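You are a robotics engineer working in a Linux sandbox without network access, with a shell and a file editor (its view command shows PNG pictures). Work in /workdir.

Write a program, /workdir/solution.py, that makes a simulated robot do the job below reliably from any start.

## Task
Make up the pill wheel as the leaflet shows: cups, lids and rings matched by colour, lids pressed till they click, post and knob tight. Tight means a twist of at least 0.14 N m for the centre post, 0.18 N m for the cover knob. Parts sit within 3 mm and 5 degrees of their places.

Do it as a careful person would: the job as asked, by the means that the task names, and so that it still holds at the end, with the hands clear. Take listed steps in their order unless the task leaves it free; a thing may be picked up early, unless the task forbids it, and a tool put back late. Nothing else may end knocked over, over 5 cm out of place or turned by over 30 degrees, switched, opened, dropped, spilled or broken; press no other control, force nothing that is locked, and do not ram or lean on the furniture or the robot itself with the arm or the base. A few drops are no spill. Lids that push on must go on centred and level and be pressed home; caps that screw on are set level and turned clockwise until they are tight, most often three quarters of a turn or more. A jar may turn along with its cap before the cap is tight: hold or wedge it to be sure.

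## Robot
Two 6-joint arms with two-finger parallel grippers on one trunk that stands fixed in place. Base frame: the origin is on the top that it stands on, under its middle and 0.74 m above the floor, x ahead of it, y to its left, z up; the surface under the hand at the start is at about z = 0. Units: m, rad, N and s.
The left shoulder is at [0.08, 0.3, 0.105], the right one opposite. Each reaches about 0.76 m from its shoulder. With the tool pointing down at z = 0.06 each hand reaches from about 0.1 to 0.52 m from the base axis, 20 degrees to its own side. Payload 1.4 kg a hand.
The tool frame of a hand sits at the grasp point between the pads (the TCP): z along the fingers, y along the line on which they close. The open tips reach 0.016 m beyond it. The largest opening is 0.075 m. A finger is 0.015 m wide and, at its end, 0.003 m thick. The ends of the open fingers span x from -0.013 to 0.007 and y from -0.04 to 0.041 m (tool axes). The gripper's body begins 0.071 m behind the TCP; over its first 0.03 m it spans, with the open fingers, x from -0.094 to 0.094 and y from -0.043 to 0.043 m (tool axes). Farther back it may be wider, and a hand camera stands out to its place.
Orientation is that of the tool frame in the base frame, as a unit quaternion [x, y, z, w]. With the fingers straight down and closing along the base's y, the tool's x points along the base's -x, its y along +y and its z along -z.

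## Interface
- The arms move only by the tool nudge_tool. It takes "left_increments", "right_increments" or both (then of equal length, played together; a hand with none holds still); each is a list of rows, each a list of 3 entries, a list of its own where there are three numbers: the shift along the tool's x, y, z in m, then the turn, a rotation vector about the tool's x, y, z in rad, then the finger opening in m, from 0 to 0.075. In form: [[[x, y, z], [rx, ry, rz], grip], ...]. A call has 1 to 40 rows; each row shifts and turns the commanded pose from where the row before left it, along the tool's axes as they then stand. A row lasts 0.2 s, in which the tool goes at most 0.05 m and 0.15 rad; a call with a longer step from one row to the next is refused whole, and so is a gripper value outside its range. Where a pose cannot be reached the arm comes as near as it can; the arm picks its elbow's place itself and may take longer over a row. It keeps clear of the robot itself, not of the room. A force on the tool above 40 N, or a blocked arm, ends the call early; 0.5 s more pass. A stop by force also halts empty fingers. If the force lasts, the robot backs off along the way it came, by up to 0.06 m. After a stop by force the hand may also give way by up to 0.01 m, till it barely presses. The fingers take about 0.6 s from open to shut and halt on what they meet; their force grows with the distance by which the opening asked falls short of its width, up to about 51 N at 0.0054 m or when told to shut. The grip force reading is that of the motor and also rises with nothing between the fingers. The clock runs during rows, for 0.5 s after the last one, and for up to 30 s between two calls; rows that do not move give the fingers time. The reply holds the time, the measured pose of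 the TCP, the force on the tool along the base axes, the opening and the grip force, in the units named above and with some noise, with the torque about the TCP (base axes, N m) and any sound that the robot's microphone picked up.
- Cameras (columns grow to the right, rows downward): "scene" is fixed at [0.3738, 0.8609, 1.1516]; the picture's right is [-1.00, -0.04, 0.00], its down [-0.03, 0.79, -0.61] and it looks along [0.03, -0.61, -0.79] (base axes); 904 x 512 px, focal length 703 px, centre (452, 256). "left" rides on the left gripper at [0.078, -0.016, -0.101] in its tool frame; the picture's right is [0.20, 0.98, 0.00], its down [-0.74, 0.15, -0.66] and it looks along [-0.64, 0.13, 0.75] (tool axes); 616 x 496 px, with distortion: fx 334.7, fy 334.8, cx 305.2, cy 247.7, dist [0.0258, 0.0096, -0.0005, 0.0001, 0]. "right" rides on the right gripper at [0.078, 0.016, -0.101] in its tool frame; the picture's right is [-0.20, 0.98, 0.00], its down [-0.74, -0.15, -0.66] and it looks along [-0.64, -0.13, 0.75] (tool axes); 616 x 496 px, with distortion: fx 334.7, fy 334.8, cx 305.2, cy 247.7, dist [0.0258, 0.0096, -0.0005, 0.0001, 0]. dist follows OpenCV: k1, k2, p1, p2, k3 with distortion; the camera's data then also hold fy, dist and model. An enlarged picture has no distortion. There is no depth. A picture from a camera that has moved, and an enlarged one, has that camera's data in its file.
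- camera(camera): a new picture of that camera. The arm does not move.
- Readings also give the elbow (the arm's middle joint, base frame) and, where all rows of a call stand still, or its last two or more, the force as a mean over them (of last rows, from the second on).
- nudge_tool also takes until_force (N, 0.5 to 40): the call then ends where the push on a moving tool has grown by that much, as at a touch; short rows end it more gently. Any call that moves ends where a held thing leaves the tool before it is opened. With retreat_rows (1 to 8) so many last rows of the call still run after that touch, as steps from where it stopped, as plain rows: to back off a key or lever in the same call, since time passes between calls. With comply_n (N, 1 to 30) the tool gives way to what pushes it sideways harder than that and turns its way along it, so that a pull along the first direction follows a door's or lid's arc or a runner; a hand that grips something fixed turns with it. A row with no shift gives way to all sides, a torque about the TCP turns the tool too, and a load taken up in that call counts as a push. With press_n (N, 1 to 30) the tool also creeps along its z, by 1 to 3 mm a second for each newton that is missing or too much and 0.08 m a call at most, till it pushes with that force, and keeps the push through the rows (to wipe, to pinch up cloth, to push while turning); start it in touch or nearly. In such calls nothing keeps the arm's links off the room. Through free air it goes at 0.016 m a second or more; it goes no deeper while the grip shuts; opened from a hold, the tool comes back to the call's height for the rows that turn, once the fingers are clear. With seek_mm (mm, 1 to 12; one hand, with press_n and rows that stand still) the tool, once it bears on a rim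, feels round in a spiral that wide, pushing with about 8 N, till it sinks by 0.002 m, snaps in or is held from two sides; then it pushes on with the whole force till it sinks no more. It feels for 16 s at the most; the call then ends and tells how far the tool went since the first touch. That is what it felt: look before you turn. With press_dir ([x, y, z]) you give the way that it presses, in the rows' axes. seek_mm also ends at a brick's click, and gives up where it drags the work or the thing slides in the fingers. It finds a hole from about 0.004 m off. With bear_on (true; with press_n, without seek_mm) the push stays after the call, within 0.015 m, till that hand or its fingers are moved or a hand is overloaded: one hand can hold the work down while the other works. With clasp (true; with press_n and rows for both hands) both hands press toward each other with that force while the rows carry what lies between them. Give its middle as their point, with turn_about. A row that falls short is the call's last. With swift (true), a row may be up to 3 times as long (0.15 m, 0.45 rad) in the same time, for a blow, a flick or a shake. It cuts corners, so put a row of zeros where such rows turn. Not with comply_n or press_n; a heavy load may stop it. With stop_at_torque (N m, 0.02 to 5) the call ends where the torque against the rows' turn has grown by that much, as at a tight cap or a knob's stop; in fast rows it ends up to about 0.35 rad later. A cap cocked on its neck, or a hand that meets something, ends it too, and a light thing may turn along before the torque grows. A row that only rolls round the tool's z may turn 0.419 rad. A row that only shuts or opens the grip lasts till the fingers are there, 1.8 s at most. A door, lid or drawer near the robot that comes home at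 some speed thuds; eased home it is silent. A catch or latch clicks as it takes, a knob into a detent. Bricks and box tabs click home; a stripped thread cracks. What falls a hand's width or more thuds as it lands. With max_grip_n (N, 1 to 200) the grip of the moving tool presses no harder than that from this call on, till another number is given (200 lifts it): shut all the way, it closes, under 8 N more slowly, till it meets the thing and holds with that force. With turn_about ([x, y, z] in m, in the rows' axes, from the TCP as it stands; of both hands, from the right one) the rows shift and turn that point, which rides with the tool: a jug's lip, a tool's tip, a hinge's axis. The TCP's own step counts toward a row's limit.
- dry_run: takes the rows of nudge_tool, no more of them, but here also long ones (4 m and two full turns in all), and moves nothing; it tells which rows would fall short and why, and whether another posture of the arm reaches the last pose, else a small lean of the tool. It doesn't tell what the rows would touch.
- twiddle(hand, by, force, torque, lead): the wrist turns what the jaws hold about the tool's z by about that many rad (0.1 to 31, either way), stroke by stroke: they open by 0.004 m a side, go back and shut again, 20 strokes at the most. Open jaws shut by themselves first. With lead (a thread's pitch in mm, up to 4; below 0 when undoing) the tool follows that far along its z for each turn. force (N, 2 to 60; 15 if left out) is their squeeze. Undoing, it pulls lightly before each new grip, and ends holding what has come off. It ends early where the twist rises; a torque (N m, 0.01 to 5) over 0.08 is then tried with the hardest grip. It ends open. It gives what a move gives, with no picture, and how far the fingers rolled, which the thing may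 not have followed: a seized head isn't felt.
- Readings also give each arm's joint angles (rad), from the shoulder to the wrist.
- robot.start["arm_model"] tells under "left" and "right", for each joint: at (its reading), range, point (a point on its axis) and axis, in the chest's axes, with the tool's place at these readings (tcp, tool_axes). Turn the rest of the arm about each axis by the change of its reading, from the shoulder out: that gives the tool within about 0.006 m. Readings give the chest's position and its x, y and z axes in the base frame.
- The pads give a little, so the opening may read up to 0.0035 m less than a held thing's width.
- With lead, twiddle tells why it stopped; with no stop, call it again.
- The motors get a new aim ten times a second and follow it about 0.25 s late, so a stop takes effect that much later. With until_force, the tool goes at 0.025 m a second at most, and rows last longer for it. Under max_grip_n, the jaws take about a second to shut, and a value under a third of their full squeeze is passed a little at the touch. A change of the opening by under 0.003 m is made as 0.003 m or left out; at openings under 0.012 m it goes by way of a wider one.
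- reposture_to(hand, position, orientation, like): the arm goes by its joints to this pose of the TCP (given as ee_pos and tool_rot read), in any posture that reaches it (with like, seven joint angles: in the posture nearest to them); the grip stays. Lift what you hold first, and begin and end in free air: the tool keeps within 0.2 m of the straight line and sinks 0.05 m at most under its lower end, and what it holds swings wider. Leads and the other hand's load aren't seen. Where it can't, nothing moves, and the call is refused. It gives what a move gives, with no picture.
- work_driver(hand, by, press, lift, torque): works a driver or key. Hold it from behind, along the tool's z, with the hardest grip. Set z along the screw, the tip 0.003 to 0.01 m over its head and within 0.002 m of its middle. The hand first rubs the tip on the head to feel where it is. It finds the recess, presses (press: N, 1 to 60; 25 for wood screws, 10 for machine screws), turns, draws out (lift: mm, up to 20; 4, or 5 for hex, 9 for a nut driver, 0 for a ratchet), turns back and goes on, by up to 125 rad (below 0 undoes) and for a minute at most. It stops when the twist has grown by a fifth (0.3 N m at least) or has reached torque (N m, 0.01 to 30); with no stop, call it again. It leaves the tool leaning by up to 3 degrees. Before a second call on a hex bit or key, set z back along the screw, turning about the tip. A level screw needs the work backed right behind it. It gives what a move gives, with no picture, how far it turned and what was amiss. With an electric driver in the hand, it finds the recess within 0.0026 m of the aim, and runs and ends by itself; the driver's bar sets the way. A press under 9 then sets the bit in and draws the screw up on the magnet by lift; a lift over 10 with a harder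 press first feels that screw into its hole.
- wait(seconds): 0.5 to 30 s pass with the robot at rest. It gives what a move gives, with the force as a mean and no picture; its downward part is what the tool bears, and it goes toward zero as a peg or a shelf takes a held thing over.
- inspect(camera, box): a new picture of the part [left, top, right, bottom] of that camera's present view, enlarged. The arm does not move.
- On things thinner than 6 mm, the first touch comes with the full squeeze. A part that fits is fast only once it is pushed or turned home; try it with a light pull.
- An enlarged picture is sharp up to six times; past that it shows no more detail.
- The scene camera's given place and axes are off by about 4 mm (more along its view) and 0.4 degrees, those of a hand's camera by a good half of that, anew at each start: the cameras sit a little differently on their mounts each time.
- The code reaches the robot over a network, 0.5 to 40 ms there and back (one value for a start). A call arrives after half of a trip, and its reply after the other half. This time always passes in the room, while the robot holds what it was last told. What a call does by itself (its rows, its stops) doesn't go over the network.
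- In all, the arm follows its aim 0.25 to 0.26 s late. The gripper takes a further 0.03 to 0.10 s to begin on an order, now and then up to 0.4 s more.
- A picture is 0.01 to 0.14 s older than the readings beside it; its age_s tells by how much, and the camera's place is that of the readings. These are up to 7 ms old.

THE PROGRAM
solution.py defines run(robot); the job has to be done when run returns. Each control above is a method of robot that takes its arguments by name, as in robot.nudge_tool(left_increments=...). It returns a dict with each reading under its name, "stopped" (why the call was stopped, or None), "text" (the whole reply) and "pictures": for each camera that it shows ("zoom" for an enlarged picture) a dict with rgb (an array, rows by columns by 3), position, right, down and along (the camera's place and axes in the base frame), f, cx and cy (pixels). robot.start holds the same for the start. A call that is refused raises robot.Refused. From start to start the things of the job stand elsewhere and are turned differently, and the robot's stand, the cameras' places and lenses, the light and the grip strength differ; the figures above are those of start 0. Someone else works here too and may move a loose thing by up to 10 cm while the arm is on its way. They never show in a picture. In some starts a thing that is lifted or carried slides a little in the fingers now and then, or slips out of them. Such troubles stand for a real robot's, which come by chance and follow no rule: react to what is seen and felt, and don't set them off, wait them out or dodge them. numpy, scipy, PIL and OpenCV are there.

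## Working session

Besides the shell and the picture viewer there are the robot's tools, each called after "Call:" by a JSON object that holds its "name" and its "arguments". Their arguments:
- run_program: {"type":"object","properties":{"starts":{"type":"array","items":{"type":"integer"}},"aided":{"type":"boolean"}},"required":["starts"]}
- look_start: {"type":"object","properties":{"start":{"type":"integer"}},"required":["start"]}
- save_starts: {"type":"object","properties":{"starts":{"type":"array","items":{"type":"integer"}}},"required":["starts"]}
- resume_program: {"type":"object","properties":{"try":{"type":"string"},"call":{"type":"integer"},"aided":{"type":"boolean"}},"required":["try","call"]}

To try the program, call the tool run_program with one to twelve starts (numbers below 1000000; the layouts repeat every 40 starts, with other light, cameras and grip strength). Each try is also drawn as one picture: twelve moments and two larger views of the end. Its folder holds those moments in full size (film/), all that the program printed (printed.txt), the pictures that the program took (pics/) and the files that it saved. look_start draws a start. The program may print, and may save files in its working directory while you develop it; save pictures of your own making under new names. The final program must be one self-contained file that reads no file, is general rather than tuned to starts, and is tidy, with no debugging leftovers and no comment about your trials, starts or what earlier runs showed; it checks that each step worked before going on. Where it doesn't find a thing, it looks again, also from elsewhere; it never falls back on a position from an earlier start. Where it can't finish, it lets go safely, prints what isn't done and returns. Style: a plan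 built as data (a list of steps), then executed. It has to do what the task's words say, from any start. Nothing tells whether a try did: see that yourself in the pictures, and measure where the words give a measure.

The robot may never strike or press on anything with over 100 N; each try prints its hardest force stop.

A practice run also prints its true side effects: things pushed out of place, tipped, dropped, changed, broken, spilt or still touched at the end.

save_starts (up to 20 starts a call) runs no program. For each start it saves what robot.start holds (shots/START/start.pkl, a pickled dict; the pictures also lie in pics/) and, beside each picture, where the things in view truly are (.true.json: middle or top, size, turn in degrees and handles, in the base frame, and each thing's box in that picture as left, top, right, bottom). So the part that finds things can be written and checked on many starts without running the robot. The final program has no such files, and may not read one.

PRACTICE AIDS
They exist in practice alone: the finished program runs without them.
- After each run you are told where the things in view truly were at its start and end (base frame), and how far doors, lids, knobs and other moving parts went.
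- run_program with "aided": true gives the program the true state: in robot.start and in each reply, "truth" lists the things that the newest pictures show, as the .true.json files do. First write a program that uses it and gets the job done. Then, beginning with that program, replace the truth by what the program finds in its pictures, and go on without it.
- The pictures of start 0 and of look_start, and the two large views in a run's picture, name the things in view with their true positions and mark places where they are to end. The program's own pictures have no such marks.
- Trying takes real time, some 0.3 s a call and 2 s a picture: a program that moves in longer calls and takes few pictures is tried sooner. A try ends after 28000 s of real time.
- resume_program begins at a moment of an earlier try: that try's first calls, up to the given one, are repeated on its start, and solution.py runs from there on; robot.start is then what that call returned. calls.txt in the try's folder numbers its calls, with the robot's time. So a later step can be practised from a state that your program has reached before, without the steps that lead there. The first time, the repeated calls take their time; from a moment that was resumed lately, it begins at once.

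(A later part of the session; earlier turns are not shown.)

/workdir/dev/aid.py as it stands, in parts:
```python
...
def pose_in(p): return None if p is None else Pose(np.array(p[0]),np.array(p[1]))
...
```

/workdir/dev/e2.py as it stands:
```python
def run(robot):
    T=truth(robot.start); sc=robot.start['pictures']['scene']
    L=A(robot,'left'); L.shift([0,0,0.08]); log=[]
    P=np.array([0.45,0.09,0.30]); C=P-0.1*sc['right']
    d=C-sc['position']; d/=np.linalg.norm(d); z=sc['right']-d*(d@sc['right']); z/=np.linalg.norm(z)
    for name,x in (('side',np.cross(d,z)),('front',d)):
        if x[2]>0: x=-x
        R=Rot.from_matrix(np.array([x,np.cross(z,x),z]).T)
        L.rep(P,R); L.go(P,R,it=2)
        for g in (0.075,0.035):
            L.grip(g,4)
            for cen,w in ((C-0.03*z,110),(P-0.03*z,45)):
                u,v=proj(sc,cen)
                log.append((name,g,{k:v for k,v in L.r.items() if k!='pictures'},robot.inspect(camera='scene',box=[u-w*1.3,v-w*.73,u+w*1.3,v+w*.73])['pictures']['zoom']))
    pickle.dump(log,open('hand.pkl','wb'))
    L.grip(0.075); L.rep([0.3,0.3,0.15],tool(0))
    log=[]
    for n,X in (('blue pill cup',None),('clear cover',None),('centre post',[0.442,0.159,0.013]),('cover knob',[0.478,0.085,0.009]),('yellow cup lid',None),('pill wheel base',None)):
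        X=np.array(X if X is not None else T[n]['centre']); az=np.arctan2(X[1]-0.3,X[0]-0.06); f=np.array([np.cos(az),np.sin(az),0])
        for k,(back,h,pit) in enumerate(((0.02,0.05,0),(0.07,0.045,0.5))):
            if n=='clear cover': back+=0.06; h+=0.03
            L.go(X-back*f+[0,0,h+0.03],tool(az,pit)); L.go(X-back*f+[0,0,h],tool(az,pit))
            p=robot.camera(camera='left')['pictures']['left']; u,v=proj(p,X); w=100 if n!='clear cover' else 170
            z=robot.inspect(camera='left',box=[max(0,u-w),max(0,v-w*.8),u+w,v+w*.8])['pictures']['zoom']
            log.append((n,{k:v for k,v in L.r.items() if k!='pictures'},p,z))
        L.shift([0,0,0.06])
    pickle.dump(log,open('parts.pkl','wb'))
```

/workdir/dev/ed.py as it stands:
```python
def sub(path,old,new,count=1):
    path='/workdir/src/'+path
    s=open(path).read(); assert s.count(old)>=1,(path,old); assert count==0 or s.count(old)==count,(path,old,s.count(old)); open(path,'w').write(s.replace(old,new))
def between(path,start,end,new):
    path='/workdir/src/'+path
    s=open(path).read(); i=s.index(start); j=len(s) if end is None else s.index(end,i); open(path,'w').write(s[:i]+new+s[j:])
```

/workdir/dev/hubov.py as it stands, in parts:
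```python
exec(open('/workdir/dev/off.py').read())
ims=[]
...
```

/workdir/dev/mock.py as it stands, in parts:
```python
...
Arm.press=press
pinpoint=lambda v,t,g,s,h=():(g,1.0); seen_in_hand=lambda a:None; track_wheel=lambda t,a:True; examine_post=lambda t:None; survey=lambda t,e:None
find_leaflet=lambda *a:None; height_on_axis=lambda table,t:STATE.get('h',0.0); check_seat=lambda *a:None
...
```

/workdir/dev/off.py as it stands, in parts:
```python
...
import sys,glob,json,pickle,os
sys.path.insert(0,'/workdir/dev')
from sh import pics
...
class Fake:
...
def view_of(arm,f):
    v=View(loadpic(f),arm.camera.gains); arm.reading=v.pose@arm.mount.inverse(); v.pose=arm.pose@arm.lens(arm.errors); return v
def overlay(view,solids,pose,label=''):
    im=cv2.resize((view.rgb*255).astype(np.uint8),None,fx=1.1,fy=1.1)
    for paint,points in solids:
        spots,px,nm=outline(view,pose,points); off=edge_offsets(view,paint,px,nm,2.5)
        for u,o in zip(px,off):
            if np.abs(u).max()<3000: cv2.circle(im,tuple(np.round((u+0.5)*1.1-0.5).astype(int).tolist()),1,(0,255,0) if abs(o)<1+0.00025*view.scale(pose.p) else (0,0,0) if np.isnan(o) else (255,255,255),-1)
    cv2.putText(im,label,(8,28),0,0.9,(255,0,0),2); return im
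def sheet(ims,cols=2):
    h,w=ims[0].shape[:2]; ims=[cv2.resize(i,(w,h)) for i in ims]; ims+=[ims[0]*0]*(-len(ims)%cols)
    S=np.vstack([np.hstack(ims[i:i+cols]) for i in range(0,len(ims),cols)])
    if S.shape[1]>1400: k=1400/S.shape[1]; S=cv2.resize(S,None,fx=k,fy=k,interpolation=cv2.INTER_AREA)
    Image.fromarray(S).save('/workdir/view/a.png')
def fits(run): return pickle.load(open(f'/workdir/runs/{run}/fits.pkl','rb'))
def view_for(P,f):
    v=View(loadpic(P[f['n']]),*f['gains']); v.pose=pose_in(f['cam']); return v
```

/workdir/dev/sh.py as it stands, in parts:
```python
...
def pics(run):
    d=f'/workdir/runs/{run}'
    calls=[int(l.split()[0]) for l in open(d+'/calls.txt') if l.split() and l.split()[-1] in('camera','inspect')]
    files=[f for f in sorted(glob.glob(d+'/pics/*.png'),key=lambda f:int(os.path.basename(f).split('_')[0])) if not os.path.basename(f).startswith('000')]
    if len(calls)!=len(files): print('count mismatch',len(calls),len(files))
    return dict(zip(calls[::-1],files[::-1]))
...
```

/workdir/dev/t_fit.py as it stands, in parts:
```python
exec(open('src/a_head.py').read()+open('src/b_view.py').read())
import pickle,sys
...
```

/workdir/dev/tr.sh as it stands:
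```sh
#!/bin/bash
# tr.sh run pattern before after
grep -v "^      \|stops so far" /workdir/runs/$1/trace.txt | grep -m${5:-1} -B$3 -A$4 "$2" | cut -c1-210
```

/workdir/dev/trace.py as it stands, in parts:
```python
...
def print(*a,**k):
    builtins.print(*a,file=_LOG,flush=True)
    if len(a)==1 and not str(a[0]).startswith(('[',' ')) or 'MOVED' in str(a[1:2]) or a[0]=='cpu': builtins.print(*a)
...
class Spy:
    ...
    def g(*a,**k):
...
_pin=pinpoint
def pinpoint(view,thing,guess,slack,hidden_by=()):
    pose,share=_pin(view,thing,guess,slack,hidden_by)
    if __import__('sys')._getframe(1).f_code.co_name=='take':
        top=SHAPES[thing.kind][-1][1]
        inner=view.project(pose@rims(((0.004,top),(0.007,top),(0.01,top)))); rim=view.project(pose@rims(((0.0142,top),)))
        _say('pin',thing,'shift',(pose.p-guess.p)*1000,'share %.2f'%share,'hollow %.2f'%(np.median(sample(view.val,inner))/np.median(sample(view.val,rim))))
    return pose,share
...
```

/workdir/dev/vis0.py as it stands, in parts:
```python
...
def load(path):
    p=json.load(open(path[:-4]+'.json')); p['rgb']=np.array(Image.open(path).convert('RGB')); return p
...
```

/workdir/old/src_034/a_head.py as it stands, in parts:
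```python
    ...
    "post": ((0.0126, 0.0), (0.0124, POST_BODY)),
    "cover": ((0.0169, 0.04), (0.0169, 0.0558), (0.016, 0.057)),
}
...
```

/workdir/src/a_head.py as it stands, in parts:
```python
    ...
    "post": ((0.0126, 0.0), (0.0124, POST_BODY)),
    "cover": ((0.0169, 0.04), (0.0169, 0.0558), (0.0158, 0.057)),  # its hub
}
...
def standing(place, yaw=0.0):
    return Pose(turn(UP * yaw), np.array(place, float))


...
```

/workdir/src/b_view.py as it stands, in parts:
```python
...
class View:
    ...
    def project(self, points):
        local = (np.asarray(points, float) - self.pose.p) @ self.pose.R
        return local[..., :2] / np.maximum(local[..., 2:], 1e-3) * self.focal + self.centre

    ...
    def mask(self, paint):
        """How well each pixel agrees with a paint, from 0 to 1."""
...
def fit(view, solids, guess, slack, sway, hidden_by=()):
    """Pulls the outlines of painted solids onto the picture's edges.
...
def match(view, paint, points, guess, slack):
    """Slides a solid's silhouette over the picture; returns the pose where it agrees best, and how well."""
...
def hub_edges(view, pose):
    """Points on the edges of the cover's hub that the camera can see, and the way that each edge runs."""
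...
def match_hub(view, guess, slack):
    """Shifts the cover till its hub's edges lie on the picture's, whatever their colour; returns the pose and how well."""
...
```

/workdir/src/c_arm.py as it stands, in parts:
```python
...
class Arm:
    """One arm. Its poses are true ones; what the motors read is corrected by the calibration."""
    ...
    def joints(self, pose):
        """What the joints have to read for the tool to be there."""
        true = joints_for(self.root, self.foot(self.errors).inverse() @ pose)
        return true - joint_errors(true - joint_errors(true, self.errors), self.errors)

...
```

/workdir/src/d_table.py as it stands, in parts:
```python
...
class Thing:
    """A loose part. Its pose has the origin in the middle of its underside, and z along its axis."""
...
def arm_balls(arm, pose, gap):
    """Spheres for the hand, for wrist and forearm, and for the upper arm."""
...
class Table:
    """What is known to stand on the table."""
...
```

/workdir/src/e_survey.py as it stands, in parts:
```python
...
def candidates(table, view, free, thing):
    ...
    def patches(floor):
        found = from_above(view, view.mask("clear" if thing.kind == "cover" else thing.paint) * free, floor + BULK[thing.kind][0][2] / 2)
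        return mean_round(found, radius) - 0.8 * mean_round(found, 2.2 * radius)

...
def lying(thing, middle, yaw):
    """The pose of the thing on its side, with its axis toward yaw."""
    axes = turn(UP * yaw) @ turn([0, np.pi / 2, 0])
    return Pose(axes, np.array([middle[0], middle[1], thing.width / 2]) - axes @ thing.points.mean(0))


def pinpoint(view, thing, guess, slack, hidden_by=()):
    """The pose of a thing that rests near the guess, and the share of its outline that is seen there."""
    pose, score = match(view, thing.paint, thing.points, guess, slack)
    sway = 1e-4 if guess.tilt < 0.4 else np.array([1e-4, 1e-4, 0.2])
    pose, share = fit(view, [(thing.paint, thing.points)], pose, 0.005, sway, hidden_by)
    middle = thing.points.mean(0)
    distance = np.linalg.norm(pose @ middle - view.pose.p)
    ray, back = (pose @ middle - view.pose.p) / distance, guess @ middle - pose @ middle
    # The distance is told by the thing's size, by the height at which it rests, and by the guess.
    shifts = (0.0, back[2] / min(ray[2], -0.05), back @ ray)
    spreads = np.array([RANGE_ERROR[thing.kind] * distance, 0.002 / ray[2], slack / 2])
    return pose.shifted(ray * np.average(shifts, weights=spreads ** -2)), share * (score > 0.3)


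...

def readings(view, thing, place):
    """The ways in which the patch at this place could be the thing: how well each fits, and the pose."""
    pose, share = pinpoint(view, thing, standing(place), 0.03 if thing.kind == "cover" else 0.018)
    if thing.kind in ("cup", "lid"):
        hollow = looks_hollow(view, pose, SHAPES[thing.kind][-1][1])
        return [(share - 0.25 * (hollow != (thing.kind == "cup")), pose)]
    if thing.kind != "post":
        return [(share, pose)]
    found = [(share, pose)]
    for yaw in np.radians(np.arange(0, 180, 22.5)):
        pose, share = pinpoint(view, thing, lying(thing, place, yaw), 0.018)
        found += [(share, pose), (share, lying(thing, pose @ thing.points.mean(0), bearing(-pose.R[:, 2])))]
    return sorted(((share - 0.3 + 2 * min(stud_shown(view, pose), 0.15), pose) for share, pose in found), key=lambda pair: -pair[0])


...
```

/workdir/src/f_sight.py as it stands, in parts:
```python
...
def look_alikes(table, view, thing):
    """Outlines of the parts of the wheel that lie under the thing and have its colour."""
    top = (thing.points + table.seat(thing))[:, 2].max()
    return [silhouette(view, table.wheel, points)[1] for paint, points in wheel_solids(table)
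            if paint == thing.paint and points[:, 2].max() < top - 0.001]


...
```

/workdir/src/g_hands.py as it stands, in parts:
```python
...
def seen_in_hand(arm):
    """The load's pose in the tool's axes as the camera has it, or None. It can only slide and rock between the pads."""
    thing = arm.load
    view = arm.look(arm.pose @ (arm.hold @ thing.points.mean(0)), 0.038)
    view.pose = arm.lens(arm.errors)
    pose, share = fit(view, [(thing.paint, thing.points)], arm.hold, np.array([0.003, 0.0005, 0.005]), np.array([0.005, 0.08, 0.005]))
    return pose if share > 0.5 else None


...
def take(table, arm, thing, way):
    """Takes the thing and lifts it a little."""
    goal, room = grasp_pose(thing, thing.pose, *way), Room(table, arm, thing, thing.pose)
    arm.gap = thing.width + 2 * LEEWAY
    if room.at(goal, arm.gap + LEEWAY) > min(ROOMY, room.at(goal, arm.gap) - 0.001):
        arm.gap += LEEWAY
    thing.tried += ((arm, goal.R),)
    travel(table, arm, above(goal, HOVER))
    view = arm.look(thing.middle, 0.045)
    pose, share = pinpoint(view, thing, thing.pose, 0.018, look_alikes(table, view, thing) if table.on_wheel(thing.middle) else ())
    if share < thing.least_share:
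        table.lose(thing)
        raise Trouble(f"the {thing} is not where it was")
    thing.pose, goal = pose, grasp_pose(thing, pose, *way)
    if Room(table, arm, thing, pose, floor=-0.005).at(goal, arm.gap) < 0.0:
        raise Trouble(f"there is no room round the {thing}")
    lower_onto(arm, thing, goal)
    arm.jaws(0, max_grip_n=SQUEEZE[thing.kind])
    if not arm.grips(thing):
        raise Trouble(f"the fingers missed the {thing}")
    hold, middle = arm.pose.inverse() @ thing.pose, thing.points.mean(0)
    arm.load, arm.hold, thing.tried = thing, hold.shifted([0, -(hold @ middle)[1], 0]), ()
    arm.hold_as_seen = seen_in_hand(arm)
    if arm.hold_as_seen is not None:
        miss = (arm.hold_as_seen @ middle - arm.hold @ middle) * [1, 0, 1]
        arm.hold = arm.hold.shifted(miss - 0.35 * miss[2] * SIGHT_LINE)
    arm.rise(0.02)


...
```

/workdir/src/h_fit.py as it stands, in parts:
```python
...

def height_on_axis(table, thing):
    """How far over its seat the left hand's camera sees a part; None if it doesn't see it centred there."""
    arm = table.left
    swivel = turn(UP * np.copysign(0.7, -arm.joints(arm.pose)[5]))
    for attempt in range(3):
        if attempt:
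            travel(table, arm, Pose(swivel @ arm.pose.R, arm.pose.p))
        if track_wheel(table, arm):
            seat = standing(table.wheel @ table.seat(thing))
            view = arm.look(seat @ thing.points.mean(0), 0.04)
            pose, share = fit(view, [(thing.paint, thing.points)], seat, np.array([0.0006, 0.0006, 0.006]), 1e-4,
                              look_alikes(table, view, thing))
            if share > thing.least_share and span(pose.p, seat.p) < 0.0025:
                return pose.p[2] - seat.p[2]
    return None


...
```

```bash
cd /workdir && cat > /tmp/e.py <<'EOF'
import sys; sys.path.insert(0,'/workdir/dev')
from ed import *
sub('a_head.py','(0.0158, 0.057)','(0.016, 0.057)')
sub('e_survey.py','''def pinpoint(view, thing, guess, slack, hidden_by=()):
    """The pose of a thing that rests near the guess, and the share of its outline that is seen there."""
    pose, score = match(view, thing.paint, thing.points, guess, slack)
    sway = 1e-4 if guess.tilt < 0.4 else np.array([1e-4, 1e-4, 0.2])
    pose, share = fit(view, [(thing.paint, thing.points)], pose, 0.005, sway, hidden_by)
''','''def locate(view, thing, guess, slack, sway=1e-4, hidden_by=()):
    """The pose of a thing close to the guess, and the share of its outline that is seen there."""
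    if thing.kind == "cover":
        return match_hub(view, guess, np.max(slack))
    return fit(view, [(thing.paint, thing.points)], guess, slack, sway, hidden_by)


def pinpoint(view, thing, guess, slack, hidden_by=()):
    """Locates a thing that rests at the guess's height, from farther off."""
    pose, score = match_hub(view, guess, slack) if thing.kind == "cover" else match(view, thing.paint, thing.points, guess, slack)
    pose, share = locate(view, thing, pose, 0.005, 1e-4 if guess.tilt < 0.4 else np.array([1e-4, 1e-4, 0.2]), hidden_by)
''')
sub('g_hands.py','''    pose, share = fit(view, [(thing.paint, thing.points)], arm.hold, np.array([0.003, 0.0005, 0.005]), np.array([0.005, 0.08, 0.005]))
    return pose if share > 0.5 else None''','''    pose, share = locate(view, thing, arm.hold, np.array([0.003, 0.0005, 0.005]), np.array([0.005, 0.08, 0.005]))
    return pose if share > 0.5 else None''')
sub('h_fit.py','''            pose, share = fit(view, [(thing.paint, thing.points)], seat, np.array([0.0006, 0.0006, 0.006]), 1e-4,
                              look_alikes(table, view, thing))
''','''            pose, share = locate(view, thing, seat, np.array([0.0006, 0.0006, 0.006]), hidden_by=look_alikes(table, view, thing))
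''')
EOF
python /tmp/e.py; grep -n '"white"\|paint == \|\.paint' src/*.py | grep -n -i white; cat > dev/hub2.py <<'EOF'
exec(open('/workdir/dev/off.py').read())
import re,time
runs=[os.path.basename(r) for r in sorted(glob.glob('runs/0*')) if os.path.exists(r+'/fits.pkl')]
cover=Thing('cover','white')
for run in runs:
    P=pics(run); F=fits(run); seen=set(); out=[]
    for f in F:
        if f['solids'][0][0]=='white' and f['who'][0]=='pinpoint' and f['n'] not in seen:
            seen.add(f['n']); v=view_for(P,f); g=pose_in(f['guess']); g=standing([*g.p[:2],0]); t=time.time()
            p,s=pinpoint(v,cover,g,0.03 if f['who'][1]=='readings' else 0.018)
            out.append('%d%s%s %.2f'%(f['n'],f['who'][1][0]+('S' if v.pose.p[2]>0.8 else ''),(p.p*1000).round().astype(int).tolist(),s))
        if f['solids'][0][0]=='white' and f['who'][0]=='height_on_axis':
            v=view_for(P,f); g=pose_in(f['guess']); p,s=locate(v,cover,g,0.006); out.append('H%s'%((p.p-g.p)*1000).round(1))
    T={t['name']:t for t in json.load(open(f"shots/{run.split('start')[1]}/pics/000_scene.true.json"))['things']}
    print(run[9:],T.get('clear cover',{}).get('centre'),' '.join(out).replace(', ',','))
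EOF
python dev/hub2.py
```

```text
4:src/b_view.py:69:            elif paint == "white":
6:src/d_table.py:124:        self.post, self.cover, self.knob = Thing("post", "grey"), Thing("cover", "white"), Thing("knob", "teal")
10 [0.565, 0.52, 0.029] 28rS[565,525,0] 0.91 159r[567,530,2] 0.89 164r[569,529,1] 0.63 204r[554,622,6] 0.00 212r[578,540,1] 0.80 554rS[565,526,0] 0.70 994t[562,528,2] 0.90 1015t[444,479,1] 0.86 H[-2.  -0.3  0.8]
1022 [0.751, 0.242, 0.029] 30rS[753,228,0] 0.89
1023 [0.746, 0.156, 0.029] 30rS[754,160,0] 0.86 115rS[754,160,0] 0.86 120rS[754,160,0] 0.86 131r[916,83,12] 0.00 137r[760,159,1] 0.58 143r[768,165,-3] 0.57 575rS[757,150,-2] 0.00 980t[771,160,1] 0.46 999t[478,322,1] 0.79 1001rS[563,346,1] 0.33 1002rS[-22,106,-1] 0.34 1003rS[662,583,-1] 0.00 1007rS[479,323,0] 0.91 1013t[478,323,1] 0.79 1015rS[566,347,0] 0.00 1016rS[7,87,0] 0.00 1017rS[662,581,0] 0.00 1021rS[479,323,0] 0.90 1027t[478,322,1] 0.77 1030rS[480,323,0] 0.81 1031rS[7,87,0] 0.00 1032rS[662,583,0] 0.00 1036rS[479,323,0] 0.91 1042t[478,323,1] 0.79 1045rS[480,324,0] 0.81 1046rS[7,87,0] 0.00 1047rS[662,579,0] 0.00 1051rS[479,323,0] 0.90 1057t[478,322,1] 0.79
1026 [0.556, 0.454, 0.029] 39r[26,-121,-3] 0.00 56r[25,-122,-3] 0.00 111r[63,16,9] 0.00 173r[23,-19,-1] 0.41 174r[598,-219,4] 0.00 189r[25,-122,-3] 0.00 246r[841,697,5] 0.00 251r[583,431,-9] 0.00 257r[561,457,4] 0.85 263r[563,459,2] 0.56 1238t[562,450,9] 0.83 1262t[459,423,5] 0.72 H[-2.2  1.8  1.3]
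1047 [0.759, 0.179, 0.029] 32r[756,176,0] 0.88 38r[756,176,0] 0.92 82r[757,176,-1] 0.90 126r[757,176,-1] 0.88 133r[756,176,0] 0.88 142r[758,176,-1] 0.89 282r[758,176,-1] 0.86 397r[813,172,-2] 0.00 398r[668,151,0] 0.00 457r[758,176,-1] 0.88 472r[657,150,1] 0.33 480r[715,154,3] 0.00 485r[758,176,-1] 0.88 491r[759,176,0] 0.51 494r[751,163,3] 0.00 554r[757,176,-1] 0.88 672r[920,154,3] 0.00 759r[758,176,-1] 0.88 800r[853,146,-1] 0.00 801r[722,125,1] 0.00 845r[758,176,-1] 0.91 846r[673,152,0] 0.00 935r[807,171,1] 0.00 1009t[756,178,1] 0.82 1028t[484,384,2] 0.84 H[-0.6 -0.   0.4]
1071 [0.786, 0.137, 0.029] 33rS[744,135,0] 0.86 43rS[744,135,0] 0.86 92rS[744,135,0] 0.86 140rS[744,134,0] 0.85 151rS[744,135,0] 0.85 173r[752,136,-1] 0.92 179r[748,139,1] 0.00 195r[755,141,-1] 0.00 205r[863,187,0] 0.00 214r[791,73,8] 0.00 221r[751,140,-2] 0.34 238r[858,201,6] 0.00 241rS[744,135,0] 0.86 395rS[744,135,0] 0.87 430rS[744,135,0] 0.87 504rS[744,135,0] 0.86 536rS[744,135,0] 0.86 652rS[744,135,0] 0.87 709rS[744,135,0] 0.87 756rS[744,135,0] 0.86 831rS[744,135,0] 0.87 882rS[744,135,0] 0.86 928rS[744,135,0] 0.86 1140rS[744,135,0] 0.86 1144t[752,137,-1] 0.74 1146rS[744,135,0] 0.78 1148rS[744,135,0] 0.78 1152t[734,134,0] 0.42 1155rS[743,135,0] 0.74 1157rS[743,135,0] 0.74 1161t[750,135,-1] 0.65 1172rS[744,135,0] 0.86 1176t[751,134,-1] 0.72 1178rS[744,135,0] 0.78 1180rS[744,135,0] 0.78 1184t[751,136,-2] 0.69
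1074 [0.655, 0.354, 0.029] 43r[625,376,-1] 0.90 62r[625,376,-1] 0.90 115r[625,376,-1] 0.90 168r[625,376,-1] 0.90 180r[625,376,-1] 0.89 188r[636,379,-2] 0.57 191r[625,376,-1] 0.90 340r[625,375,-1] 0.90 375r[625,376,-1] 0.90 405r[625,376,-1] 0.89 439r[625,376,-1] 0.90 485r[625,376,-1] 0.89 519r[625,376,-1] 0.90 556r[625,376,-1] 0.90 589r[625,376,-1] 0.89 632r[625,376,-1] 0.90 641r[625,376,-1] 0.88 643r[625,376,-1] 0.88 692r[625,376,-1] 0.90 750r[625,376,-1] 0.89 769r[625,376,-1] 0.90 845r[625,376,-1] 0.90 920r[625,376,-1] 0.90 990r[625,376,-1] 0.90 1060r[625,376,-1] 0.90 1064t[627,386,-1] 0.90 1083t[484,361,1] 0.83 H[-0.7 -0.5  0.5]
16 [0.542, 0.507, 0.029] 35rS[538,507,0] 0.86 266rS[540,508,-1] 0.00 299rS[538,508,-1] 0.87 328rS[539,507,-1] 0.00 389rS[538,507,-1] 0.85 534rS[589,472,-2] 0.00 578rS[539,508,-1] 0.86 666rS[538,508,-1] 0.88 865t[551,510,3] 0.91 884t[441,480,2] 0.80 H[-0.1  0.6  0.8] H[-0.7 -0.4  1.9]
```

```bash
cd /workdir && cat > dev/hubov.py <<'EOF'
exec(open('/workdir/dev/off.py').read())
ims=[]
for a in sys.argv[2:]:
    run,_,ns=a.partition(':'); P=pics(run); F=fits(run)
    for n in map(int,ns.split(',')):
        f=[f for f in F if f['n']==n and f['solids'][0][0]=='white'][0]; v=view_for(P,f); g=pose_in(f['guess']); p,s0=match_hub(v,g,0.03); p,s=match_hub(v,p,0.005)
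        print(n,g.p*1000,p.p*1000,s0,s,v.pose.p*1000)
        im=overlay(v,[],None,'%s:%d %.2f'%(run[9:],n,s))
        for u in v.project(hub_edges(v,p)[0]): cv2.circle(im,tuple(np.round((u+0.5)*1.1-0.5).astype(int).tolist()),2,(255,0,0),-1)
        ims.append(im)
sheet(ims,int(sys.argv[1]))
EOF
python dev/hubov.py 3 034_start1023:980,137,143 034_start1071:1144,1152,1161
```

```text
980 [774.35 158.7   -0.88] [749.5  159.92   3.54] 0.7841717421695438 0.7841233132601004 [612.68 174.29  80.08]
137 [785.64 152.91   0.  ] [747.47 159.51   5.4 ] 0.5781259295020824 0.5781331703555861 [259.77 186.93 221.8 ]
143 [765.23 166.61   0.  ] [783.97 167.06  -8.45] 0.5658836822107386 0.5668622407548766 [272.75 114.98 230.96]
1144 [729.85 139.2   -3.89] [753.77 136.62  -1.47] 0.7349106606650843 0.7344966736918227 [596.81 154.32  74.47]
1152 [729.3  136.43  -4.16] [751.75 134.57  -1.39] 0.6673254077941272 0.6680770538315302 [597.12 151.88  69.64]
1161 [728.92 138.18  -3.43] [752.52 134.91  -1.48] 0.6495813292526844 0.6490862559427433 [596.51 152.98  67.27]
```

View /workdir/view/a.png

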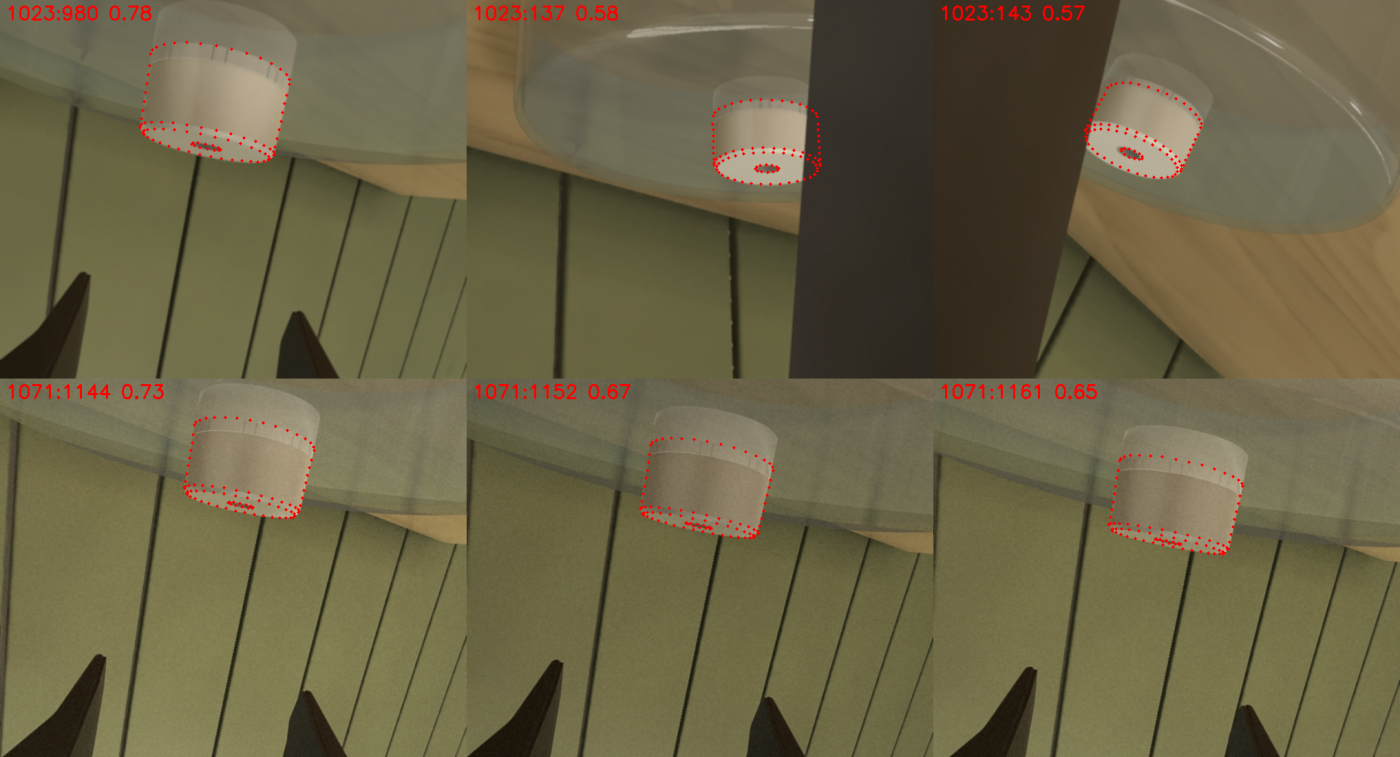

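```bash
cd /workdir && cat > /tmp/e.py <<'EOF'
import sys; sys.path.insert(0,'/workdir/dev')
from ed import *
sub('e_survey.py','''def pinpoint(view, thing, guess, slack, hidden_by=()):
    """Locates a thing that rests at the guess's height, from farther off."""
    pose, score = match_hub(view, guess, slack) if thing.kind == "cover" else match(view, thing.paint, thing.points, guess, slack)
''','''def pinpoint(view, thing, guess, hidden_by=()):
    """Locates a thing that rests at the guess's height, though it may be a centimetre or two from it."""
    slack = 0.03 if thing.kind == "cover" else 0.018
    pose, score = match_hub(view, guess, slack) if thing.kind == "cover" else match(view, thing.paint, thing.points, guess, slack)
''')
sub('e_survey.py','standing(place), 0.03 if thing.kind == "cover" else 0.018)','standing(place))')
sub('e_survey.py','lying(thing, place, yaw), 0.018)','lying(thing, place, yaw))')
sub('g_hands.py','thing.pose, 0.018, look_alikes','thing.pose, look_alikes')
sub('e_survey.py','view.mask("clear" if thing.kind == "cover" else thing.paint)','view.mask(thing.paint)')
sub('d_table.py','Thing("cover", "white")','Thing("cover", "clear")')
sub('b_view.py','''            elif paint == "white":
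                whiteness = self.val * (1 - self.sat)
                found = np.clip((whiteness / np.median(whiteness) - 1.1) / 0.2, 0, 1)
''','')
EOF
python /tmp/e.py
sed -i 's/def pinpoint(view,thing,guess,slack,hidden_by=()):/def pinpoint(view,thing,guess,hidden_by=()):/; s/_pin(view,thing,guess,slack,hidden_by)/_pin(view,thing,guess,hidden_by)/' dev/trace.py; sed -i 's/pinpoint=lambda v,t,g,s,h=()/pinpoint=lambda v,t,g,h=()/' dev/mock.py
dev/tr.sh 034_start1022 "examine_post" 0 32; cat runs/034_start1022/calls.txt | sed -n 136,160p | cut -c1-150; ls runs/034_start1022/film | head -20
```

```text
[ 120  108.0s]  examine_post
[ 127  130.0s]    -> post: off [  3.9  -13.89  -0.35] tilt 90/90 124.46234344449897 124.0
[ 128  130.0s]  take left post (5.3139 0.7500 0.0000)
[ 131  132.7s]     -> pin post shift [1.5  0.54 0.38] share 0.84 hollow 0.74
[ 137  138.4s]     -> lower gap 10 res 0.69 [[4,-1,2],[-1,0,-1],[0,-1,1],[1,-1,1],[0,0,-1],[0,0,1]]
[ 140  141.7s]    -> post: off [  5.43 -13.33   0.03] tilt 90/90 open 0.0251 seen [0.89 0.05 0.9 ]
[ 140  141.7s]  set_down left P[0. 0. 0.]t0
[ 144  148.8s]     -> hold bad
[ 145  150.0s]    stopped: stopped in row 3 (left hand): the force on the tool passed its limit at 63 N (the readings are from after the stop); the commanded pose is now the measured one
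set the post on: the left arm stopped in row 3 (left hand): the force on the tool passed its limit at 63 N (the readings are from after the stop); the commanded pose is now the measured one
[ 145  150.0s] recover
[ 147  152.3s]  set_down left P[0. 0. 0.]t0
[ 155  157.9s]    stopped: stopped in row 2 (left hand): the force on the tool passed its limit at 43 N (the readings are from after the stop); the commanded pose is now the measured one
set the post on: the left arm stopped in row 2 (left hand): the force on the tool passed its limit at 43 N (the readings are from after the stop); the commanded pose is now the measured one
[ 155  157.9s] recover
[ 157  160.2s]  set_down left P[0. 0. 0.]t0
[ 164  165.0s]    stopped: stopped in row 2 (left hand): the force on the tool passed its limit at 46 N (the readings are from after the stop); the commanded pose is now the measured one
set the post on: the left arm stopped in row 2 (left hand): the force on the tool passed its limit at 46 N (the readings are from after the stop); the commanded pose is now the measured one
[ 164  165.0s] recover
[ 166  167.3s]  set_down left P[0. 0. 0.]t0
[ 174  173.0s]    stopped: stopped in row 2 (left hand): the force on the tool passed its limit at 48 N (the readings are from after the stop); the commanded pose is now the measured one
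set the post on: the left arm stopped in row 2 (left hand): the force on the tool passed its limit at 48 N (the readings are from after the stop); the commanded pose is now the measured one
[ 174  173.0s] recover
[ 176  175.2s]  set_down left P[0. 0. 0.]t0
[ 184  181.1s]    stopped: stopped in row 2 (left hand): the force on the tool passed its limit at 48 N (the readings are from after the stop); the commanded pose is now the measured one
set the post on: the left arm stopped in row 2 (left hand): the force on the tool passed its limit at 48 N (the readings are from after the stop); the commanded pose is now the measured one
[ 186  183.3s] set_down left P[0. 0. 0.]t0
Not done: set the post on, screw the post tight, put the blue cup in its ring, put the pink cup in its ring, put the red cup in its ring, put the orange cup in its ring, put the purple cup in its ring, put the 
cpu 31 calls 202 time 202.6
136 137.4 s nudge_tool
137 138.4 s nudge_tool
138 140.5 s nudge_tool
139 140.5 s inspect
140 141.7 s nudge_tool
141 142.2 s dry_run
142 142.2 s dry_run
143 148.8 s nudge_tool
144 148.8 s inspect
145 150.0 s nudge_tool
146 151.1 s nudge_tool
147 152.3 s nudge_tool
148 152.5 s dry_run
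149 152.5 s dry_run
150 154.1 s nudge_tool
151 154.1 s inspect
152 155.1 s nudge_tool
153 156.0 s nudge_tool
154 157.0 s nudge_tool
155 157.9 s nudge_tool
156 159.0 s nudge_tool
157 160.2 s nudge_tool
158 160.5 s dry_run
159 160.6 s dry_run
160 162.1 s nudge_tool
00_0s.png
01_14s.png
02_22s.png
03_36s.png
04_54s.png
05_79s.png
06_97s.png
07_109s.png
08_130s.png
09_149s.png
10_175s.png
11_203s.png
```

```bash
cd /workdir && python dev/ov.py 3 034_start1022:131,139,144,151,161,170; cp view/a.png view/b.png; python - <<'EOF'
from PIL import Image
ims=[Image.open(f'/workdir/runs/034_start1022/film/{n}.png') for n in('09_149s','10_175s')]
print(ims[0].size)
W,H=ims[0].size
S=Image.new('RGB',(W,2*H)); [S.paste(i,(0,k*H)) for k,i in enumerate(ims)]; S.save('/workdir/view/a.png')
EOF
```

```text
(640, 400)
```

View /workdir/view/b.png

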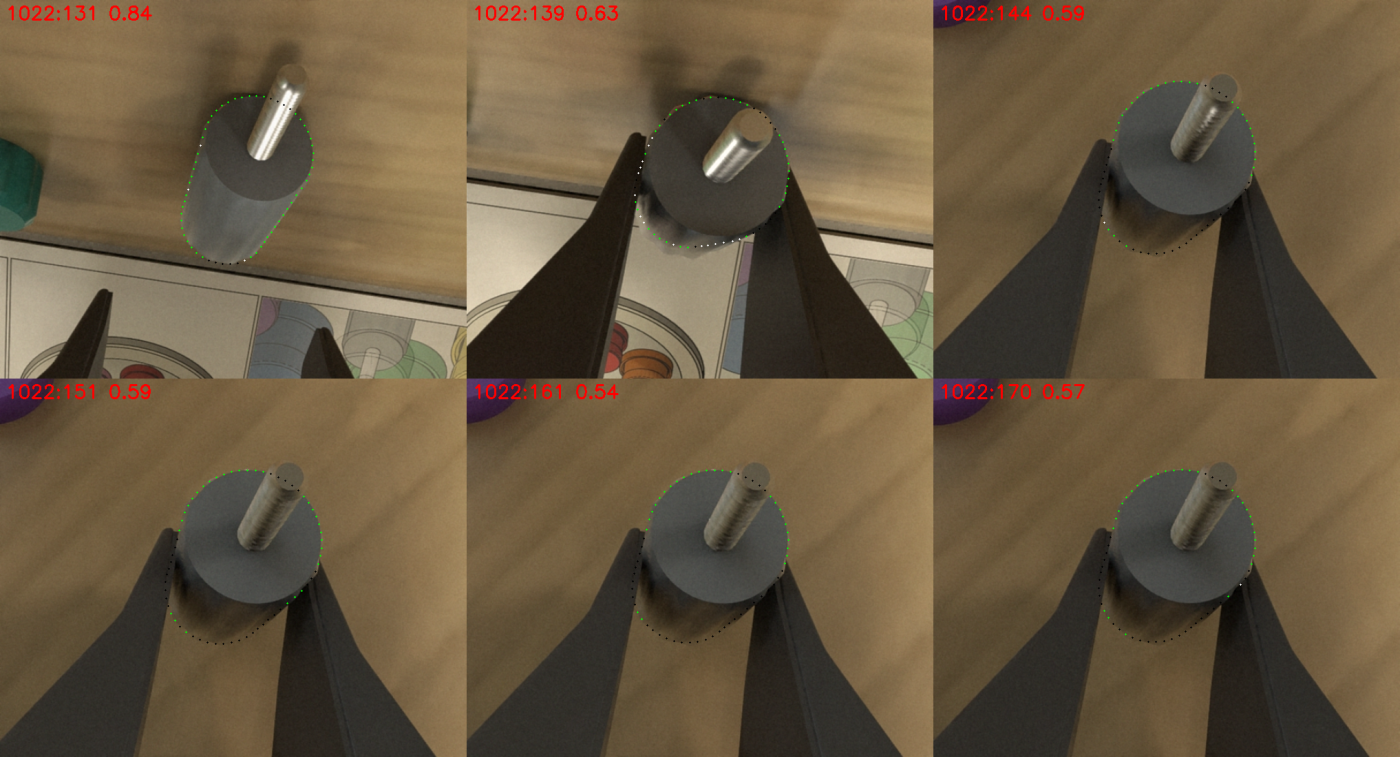

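View /workdir/view/a.png

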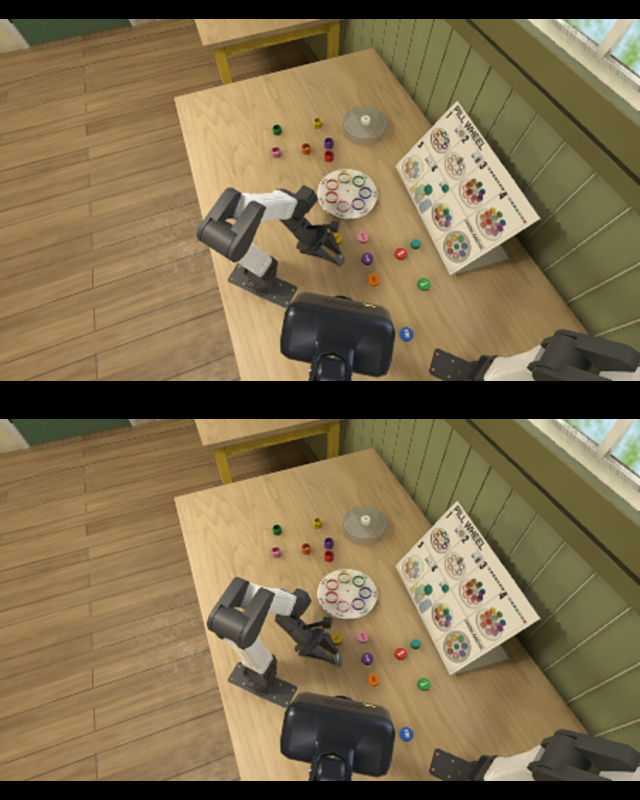

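```bash
cd /workdir && cat > /tmp/t.py <<'EOF'
exec(open('/workdir/dev/off.py').read())
run='034_start1022'; P=pics(run); F=fits(run)
import re
tr=open(f'runs/{run}/trace.txt').read()
m=re.findall(r'-> \[([^\]]{60,})\] \[([^\]]*)\]',tr)[0]
table=Table(Fake(1022)); table.robot.start=pickle.load(open('shots/1022/start.pkl','rb')); arm=Arm(table.robot,'left')
arm.errors=np.array(m[0].split(),float)/1000; arm.mount_shift=np.array(m[1].split(),float)/1000; print(arm.errors*1000)
for n in (131,139,144,151,161):
    v=view_of(arm,P[n]); p=arm.pose; hand,fore,up=arm_balls(arm,p,0.025)
    f=[f for f in F if f['n']==n][0]
    print(n,p.p*1000,'tilt',180-np.degrees(p.tilt),'read',180-np.degrees(arm.reading.tilt),'joints',arm.joints(p),'hand low',(hand[:,2]-hand[:,3]).min()*1000,'fore',(fore[:,2]-fore[:,3]).min()*1000, 'corner',(p@np.array([[-0.094,y,z] for y in(-.043,.043) for z in (-0.071,-0.101)]))[:,2]*1000)
    if n>131: print('   post guess',(p@pose_in(f['guess'])).p*1000,np.degrees((p@pose_in(f['guess'])).tilt),'seen',(p@pose_in(f['pose'])).p*1000,np.degrees((p@pose_in(f['pose'])).tilt))
    low=hand[np.argmin(hand[:,2]-hand[:,3])]; print('   lowest at',low*1000)
print([l for l in tr.split('\n')[:22]])
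T=json.load(open('shots/1022/pics/000_scene.true.json'))['things']
print([(t['name'],t['centre'][:2]) for t in T if t['centre'][0]<0.4])
EOF
python /tmp/t.py
```

```text
[ -9.91  -4.14   0.53   2.82  39.6  -34.49   3.68 -15.44   0.31   1.74   8.42   2.5    9.56  -3.38 -13.31  -2.14]
131 [386.51   3.04  63.49] tilt 42.08911674195829 read 43.01136893666714 joints [-0.65  0.18  1.76  0.24 -0.24 -0.19] hand low 47.43811250088988 fore 178.46842086292705 corner [179.36 201.63 179.01 201.27]
   lowest at [401.36   6.31  49.08   1.64]
139 [392.59  -3.15  20.31] tilt 42.84128101114331 read 43.76329088499003 joints [-0.65  0.28  1.83  0.06 -0.25 -0.2 ] hand low 4.34247984766462 fore 134.2413348519952 corner [136.45 158.45 136.13 158.13]
   post guess [410.92 -30.04  13.  ] 90.04349640483713 seen [410.27 -29.02  10.66] 86.58604988895034
   lowest at [407.57  -0.11   5.98   1.64]
144 [205.93 113.36  60.18] tilt 47.0224337859849 read 48.9050321166398 joints [-0.12 -0.21  2.41  0.73 -0.85  1.54] hand low 42.09437792797228 fore 103.43804804825903 corner [40.59 61.05 39.07 59.52]
   post guess [205.05 105.08  28.79] 0.9836354614778301 seen [204.97 104.15  28.81] 3.5409466487383607
   lowest at [194.65 192.6   54.29  12.2 ]
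151 [204.36 118.73  56.76] tilt 53.57200828342191 read 55.38536077831566 joints [-0.04 -0.09  2.42  0.72 -0.96  1.4 ] hand low 25.995966786134794 fore 79.71152398722035 corner [23.43 41.25 23.14 40.95]
   post guess [202.62 107.36  26.6 ] 0.38435149423568443 seen [202.44 106.41  26.52] 2.5910832659375043
   lowest at [199.21 234.85  46.    20.  ]
161 [204.71 118.56  56.94] tilt 53.848897530507514 read 55.66204566379254 joints [-0.04 -0.09  2.42  0.72 -0.96  1.4 ] hand low 25.64516188664851 fore 79.19448117733366 corner [23.06 40.75 22.8  40.5 ]
   post guess [202.96 107.05  26.84] 0.20792822673811076 seen [202.7  105.72  26.54] 3.2577933819917453
   lowest at [199.23 234.61  45.65  20.  ]
['[   0    0.0s] look_round None', '[  31   17.3s]   -> wheel (array([452.  , 177.79,  -0.6 ]), 136) ([0.448, 0.19, 0.013], -224.0) leaflet (array([475.  , -68.75,   0.  ]), 130)', '       post: [410.76 -27.57  12.68] truth None', '       red cup: off [  1.38 -14.4   -0.1 ] tilt 0/0', '       orange cup: off [  0.32 -16.09  -0.02] tilt 0/0', '       yellow cup: off [  0.58 -16.61  -0.09] tilt 0/0', '       green cup: off [  0.84 -17.52  -0.21] tilt 0/0', '       blue cup: off [  2.92 -14.51  -0.09] tilt 0/0', '       purple cup: off [  1.13 -14.75  -0.19] tilt 0/0', '       pink cup: off [  0.95 -16.78  -0.04] tilt 0/0', '       red lid: off [  3.26 -11.24  -0.36] tilt 0/0', '       orange lid: off [  3.42 -10.24  -0.4 ] tilt 0/0', '       yellow lid: off [  3.85 -11.74  -0.38] tilt 0/0', '       green lid: off [  4.07 -10.99  -0.36] tilt 0/0', '       blue lid: off [  3.92 -10.03  -0.51] tilt 0/0', '       purple lid: off [  3.39 -11.08  -0.51] tilt 0/0', '       pink lid: off [  3.91 -11.39  -0.33] tilt 0/0', '       cover: off [  2.3  -14.27  -0.77] tilt 0/0', '       knob: [363.2  -80.66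  -0.02] truth None', '[  32   17.3s] calibrate left [ 0.45  0.18 -0.  ]', '[  37   30.6s]    -> scatter 0.12 10', '[  41   32.9s]    -> scatter 0.13 8']
[('blue pill cup', [0.352, 0.388]), ('red cup lid', [0.312, -0.037]), ('orange cup lid', [0.201, 0.009]), ('yellow cup lid', [0.28, 0.158]), ('green cup lid', [0.247, -0.126]), ('blue cup lid', [0.094, -0.121]), ('purple cup lid', [0.256, 0.049]), ('pink cup lid', [0.317, 0.086])]
```

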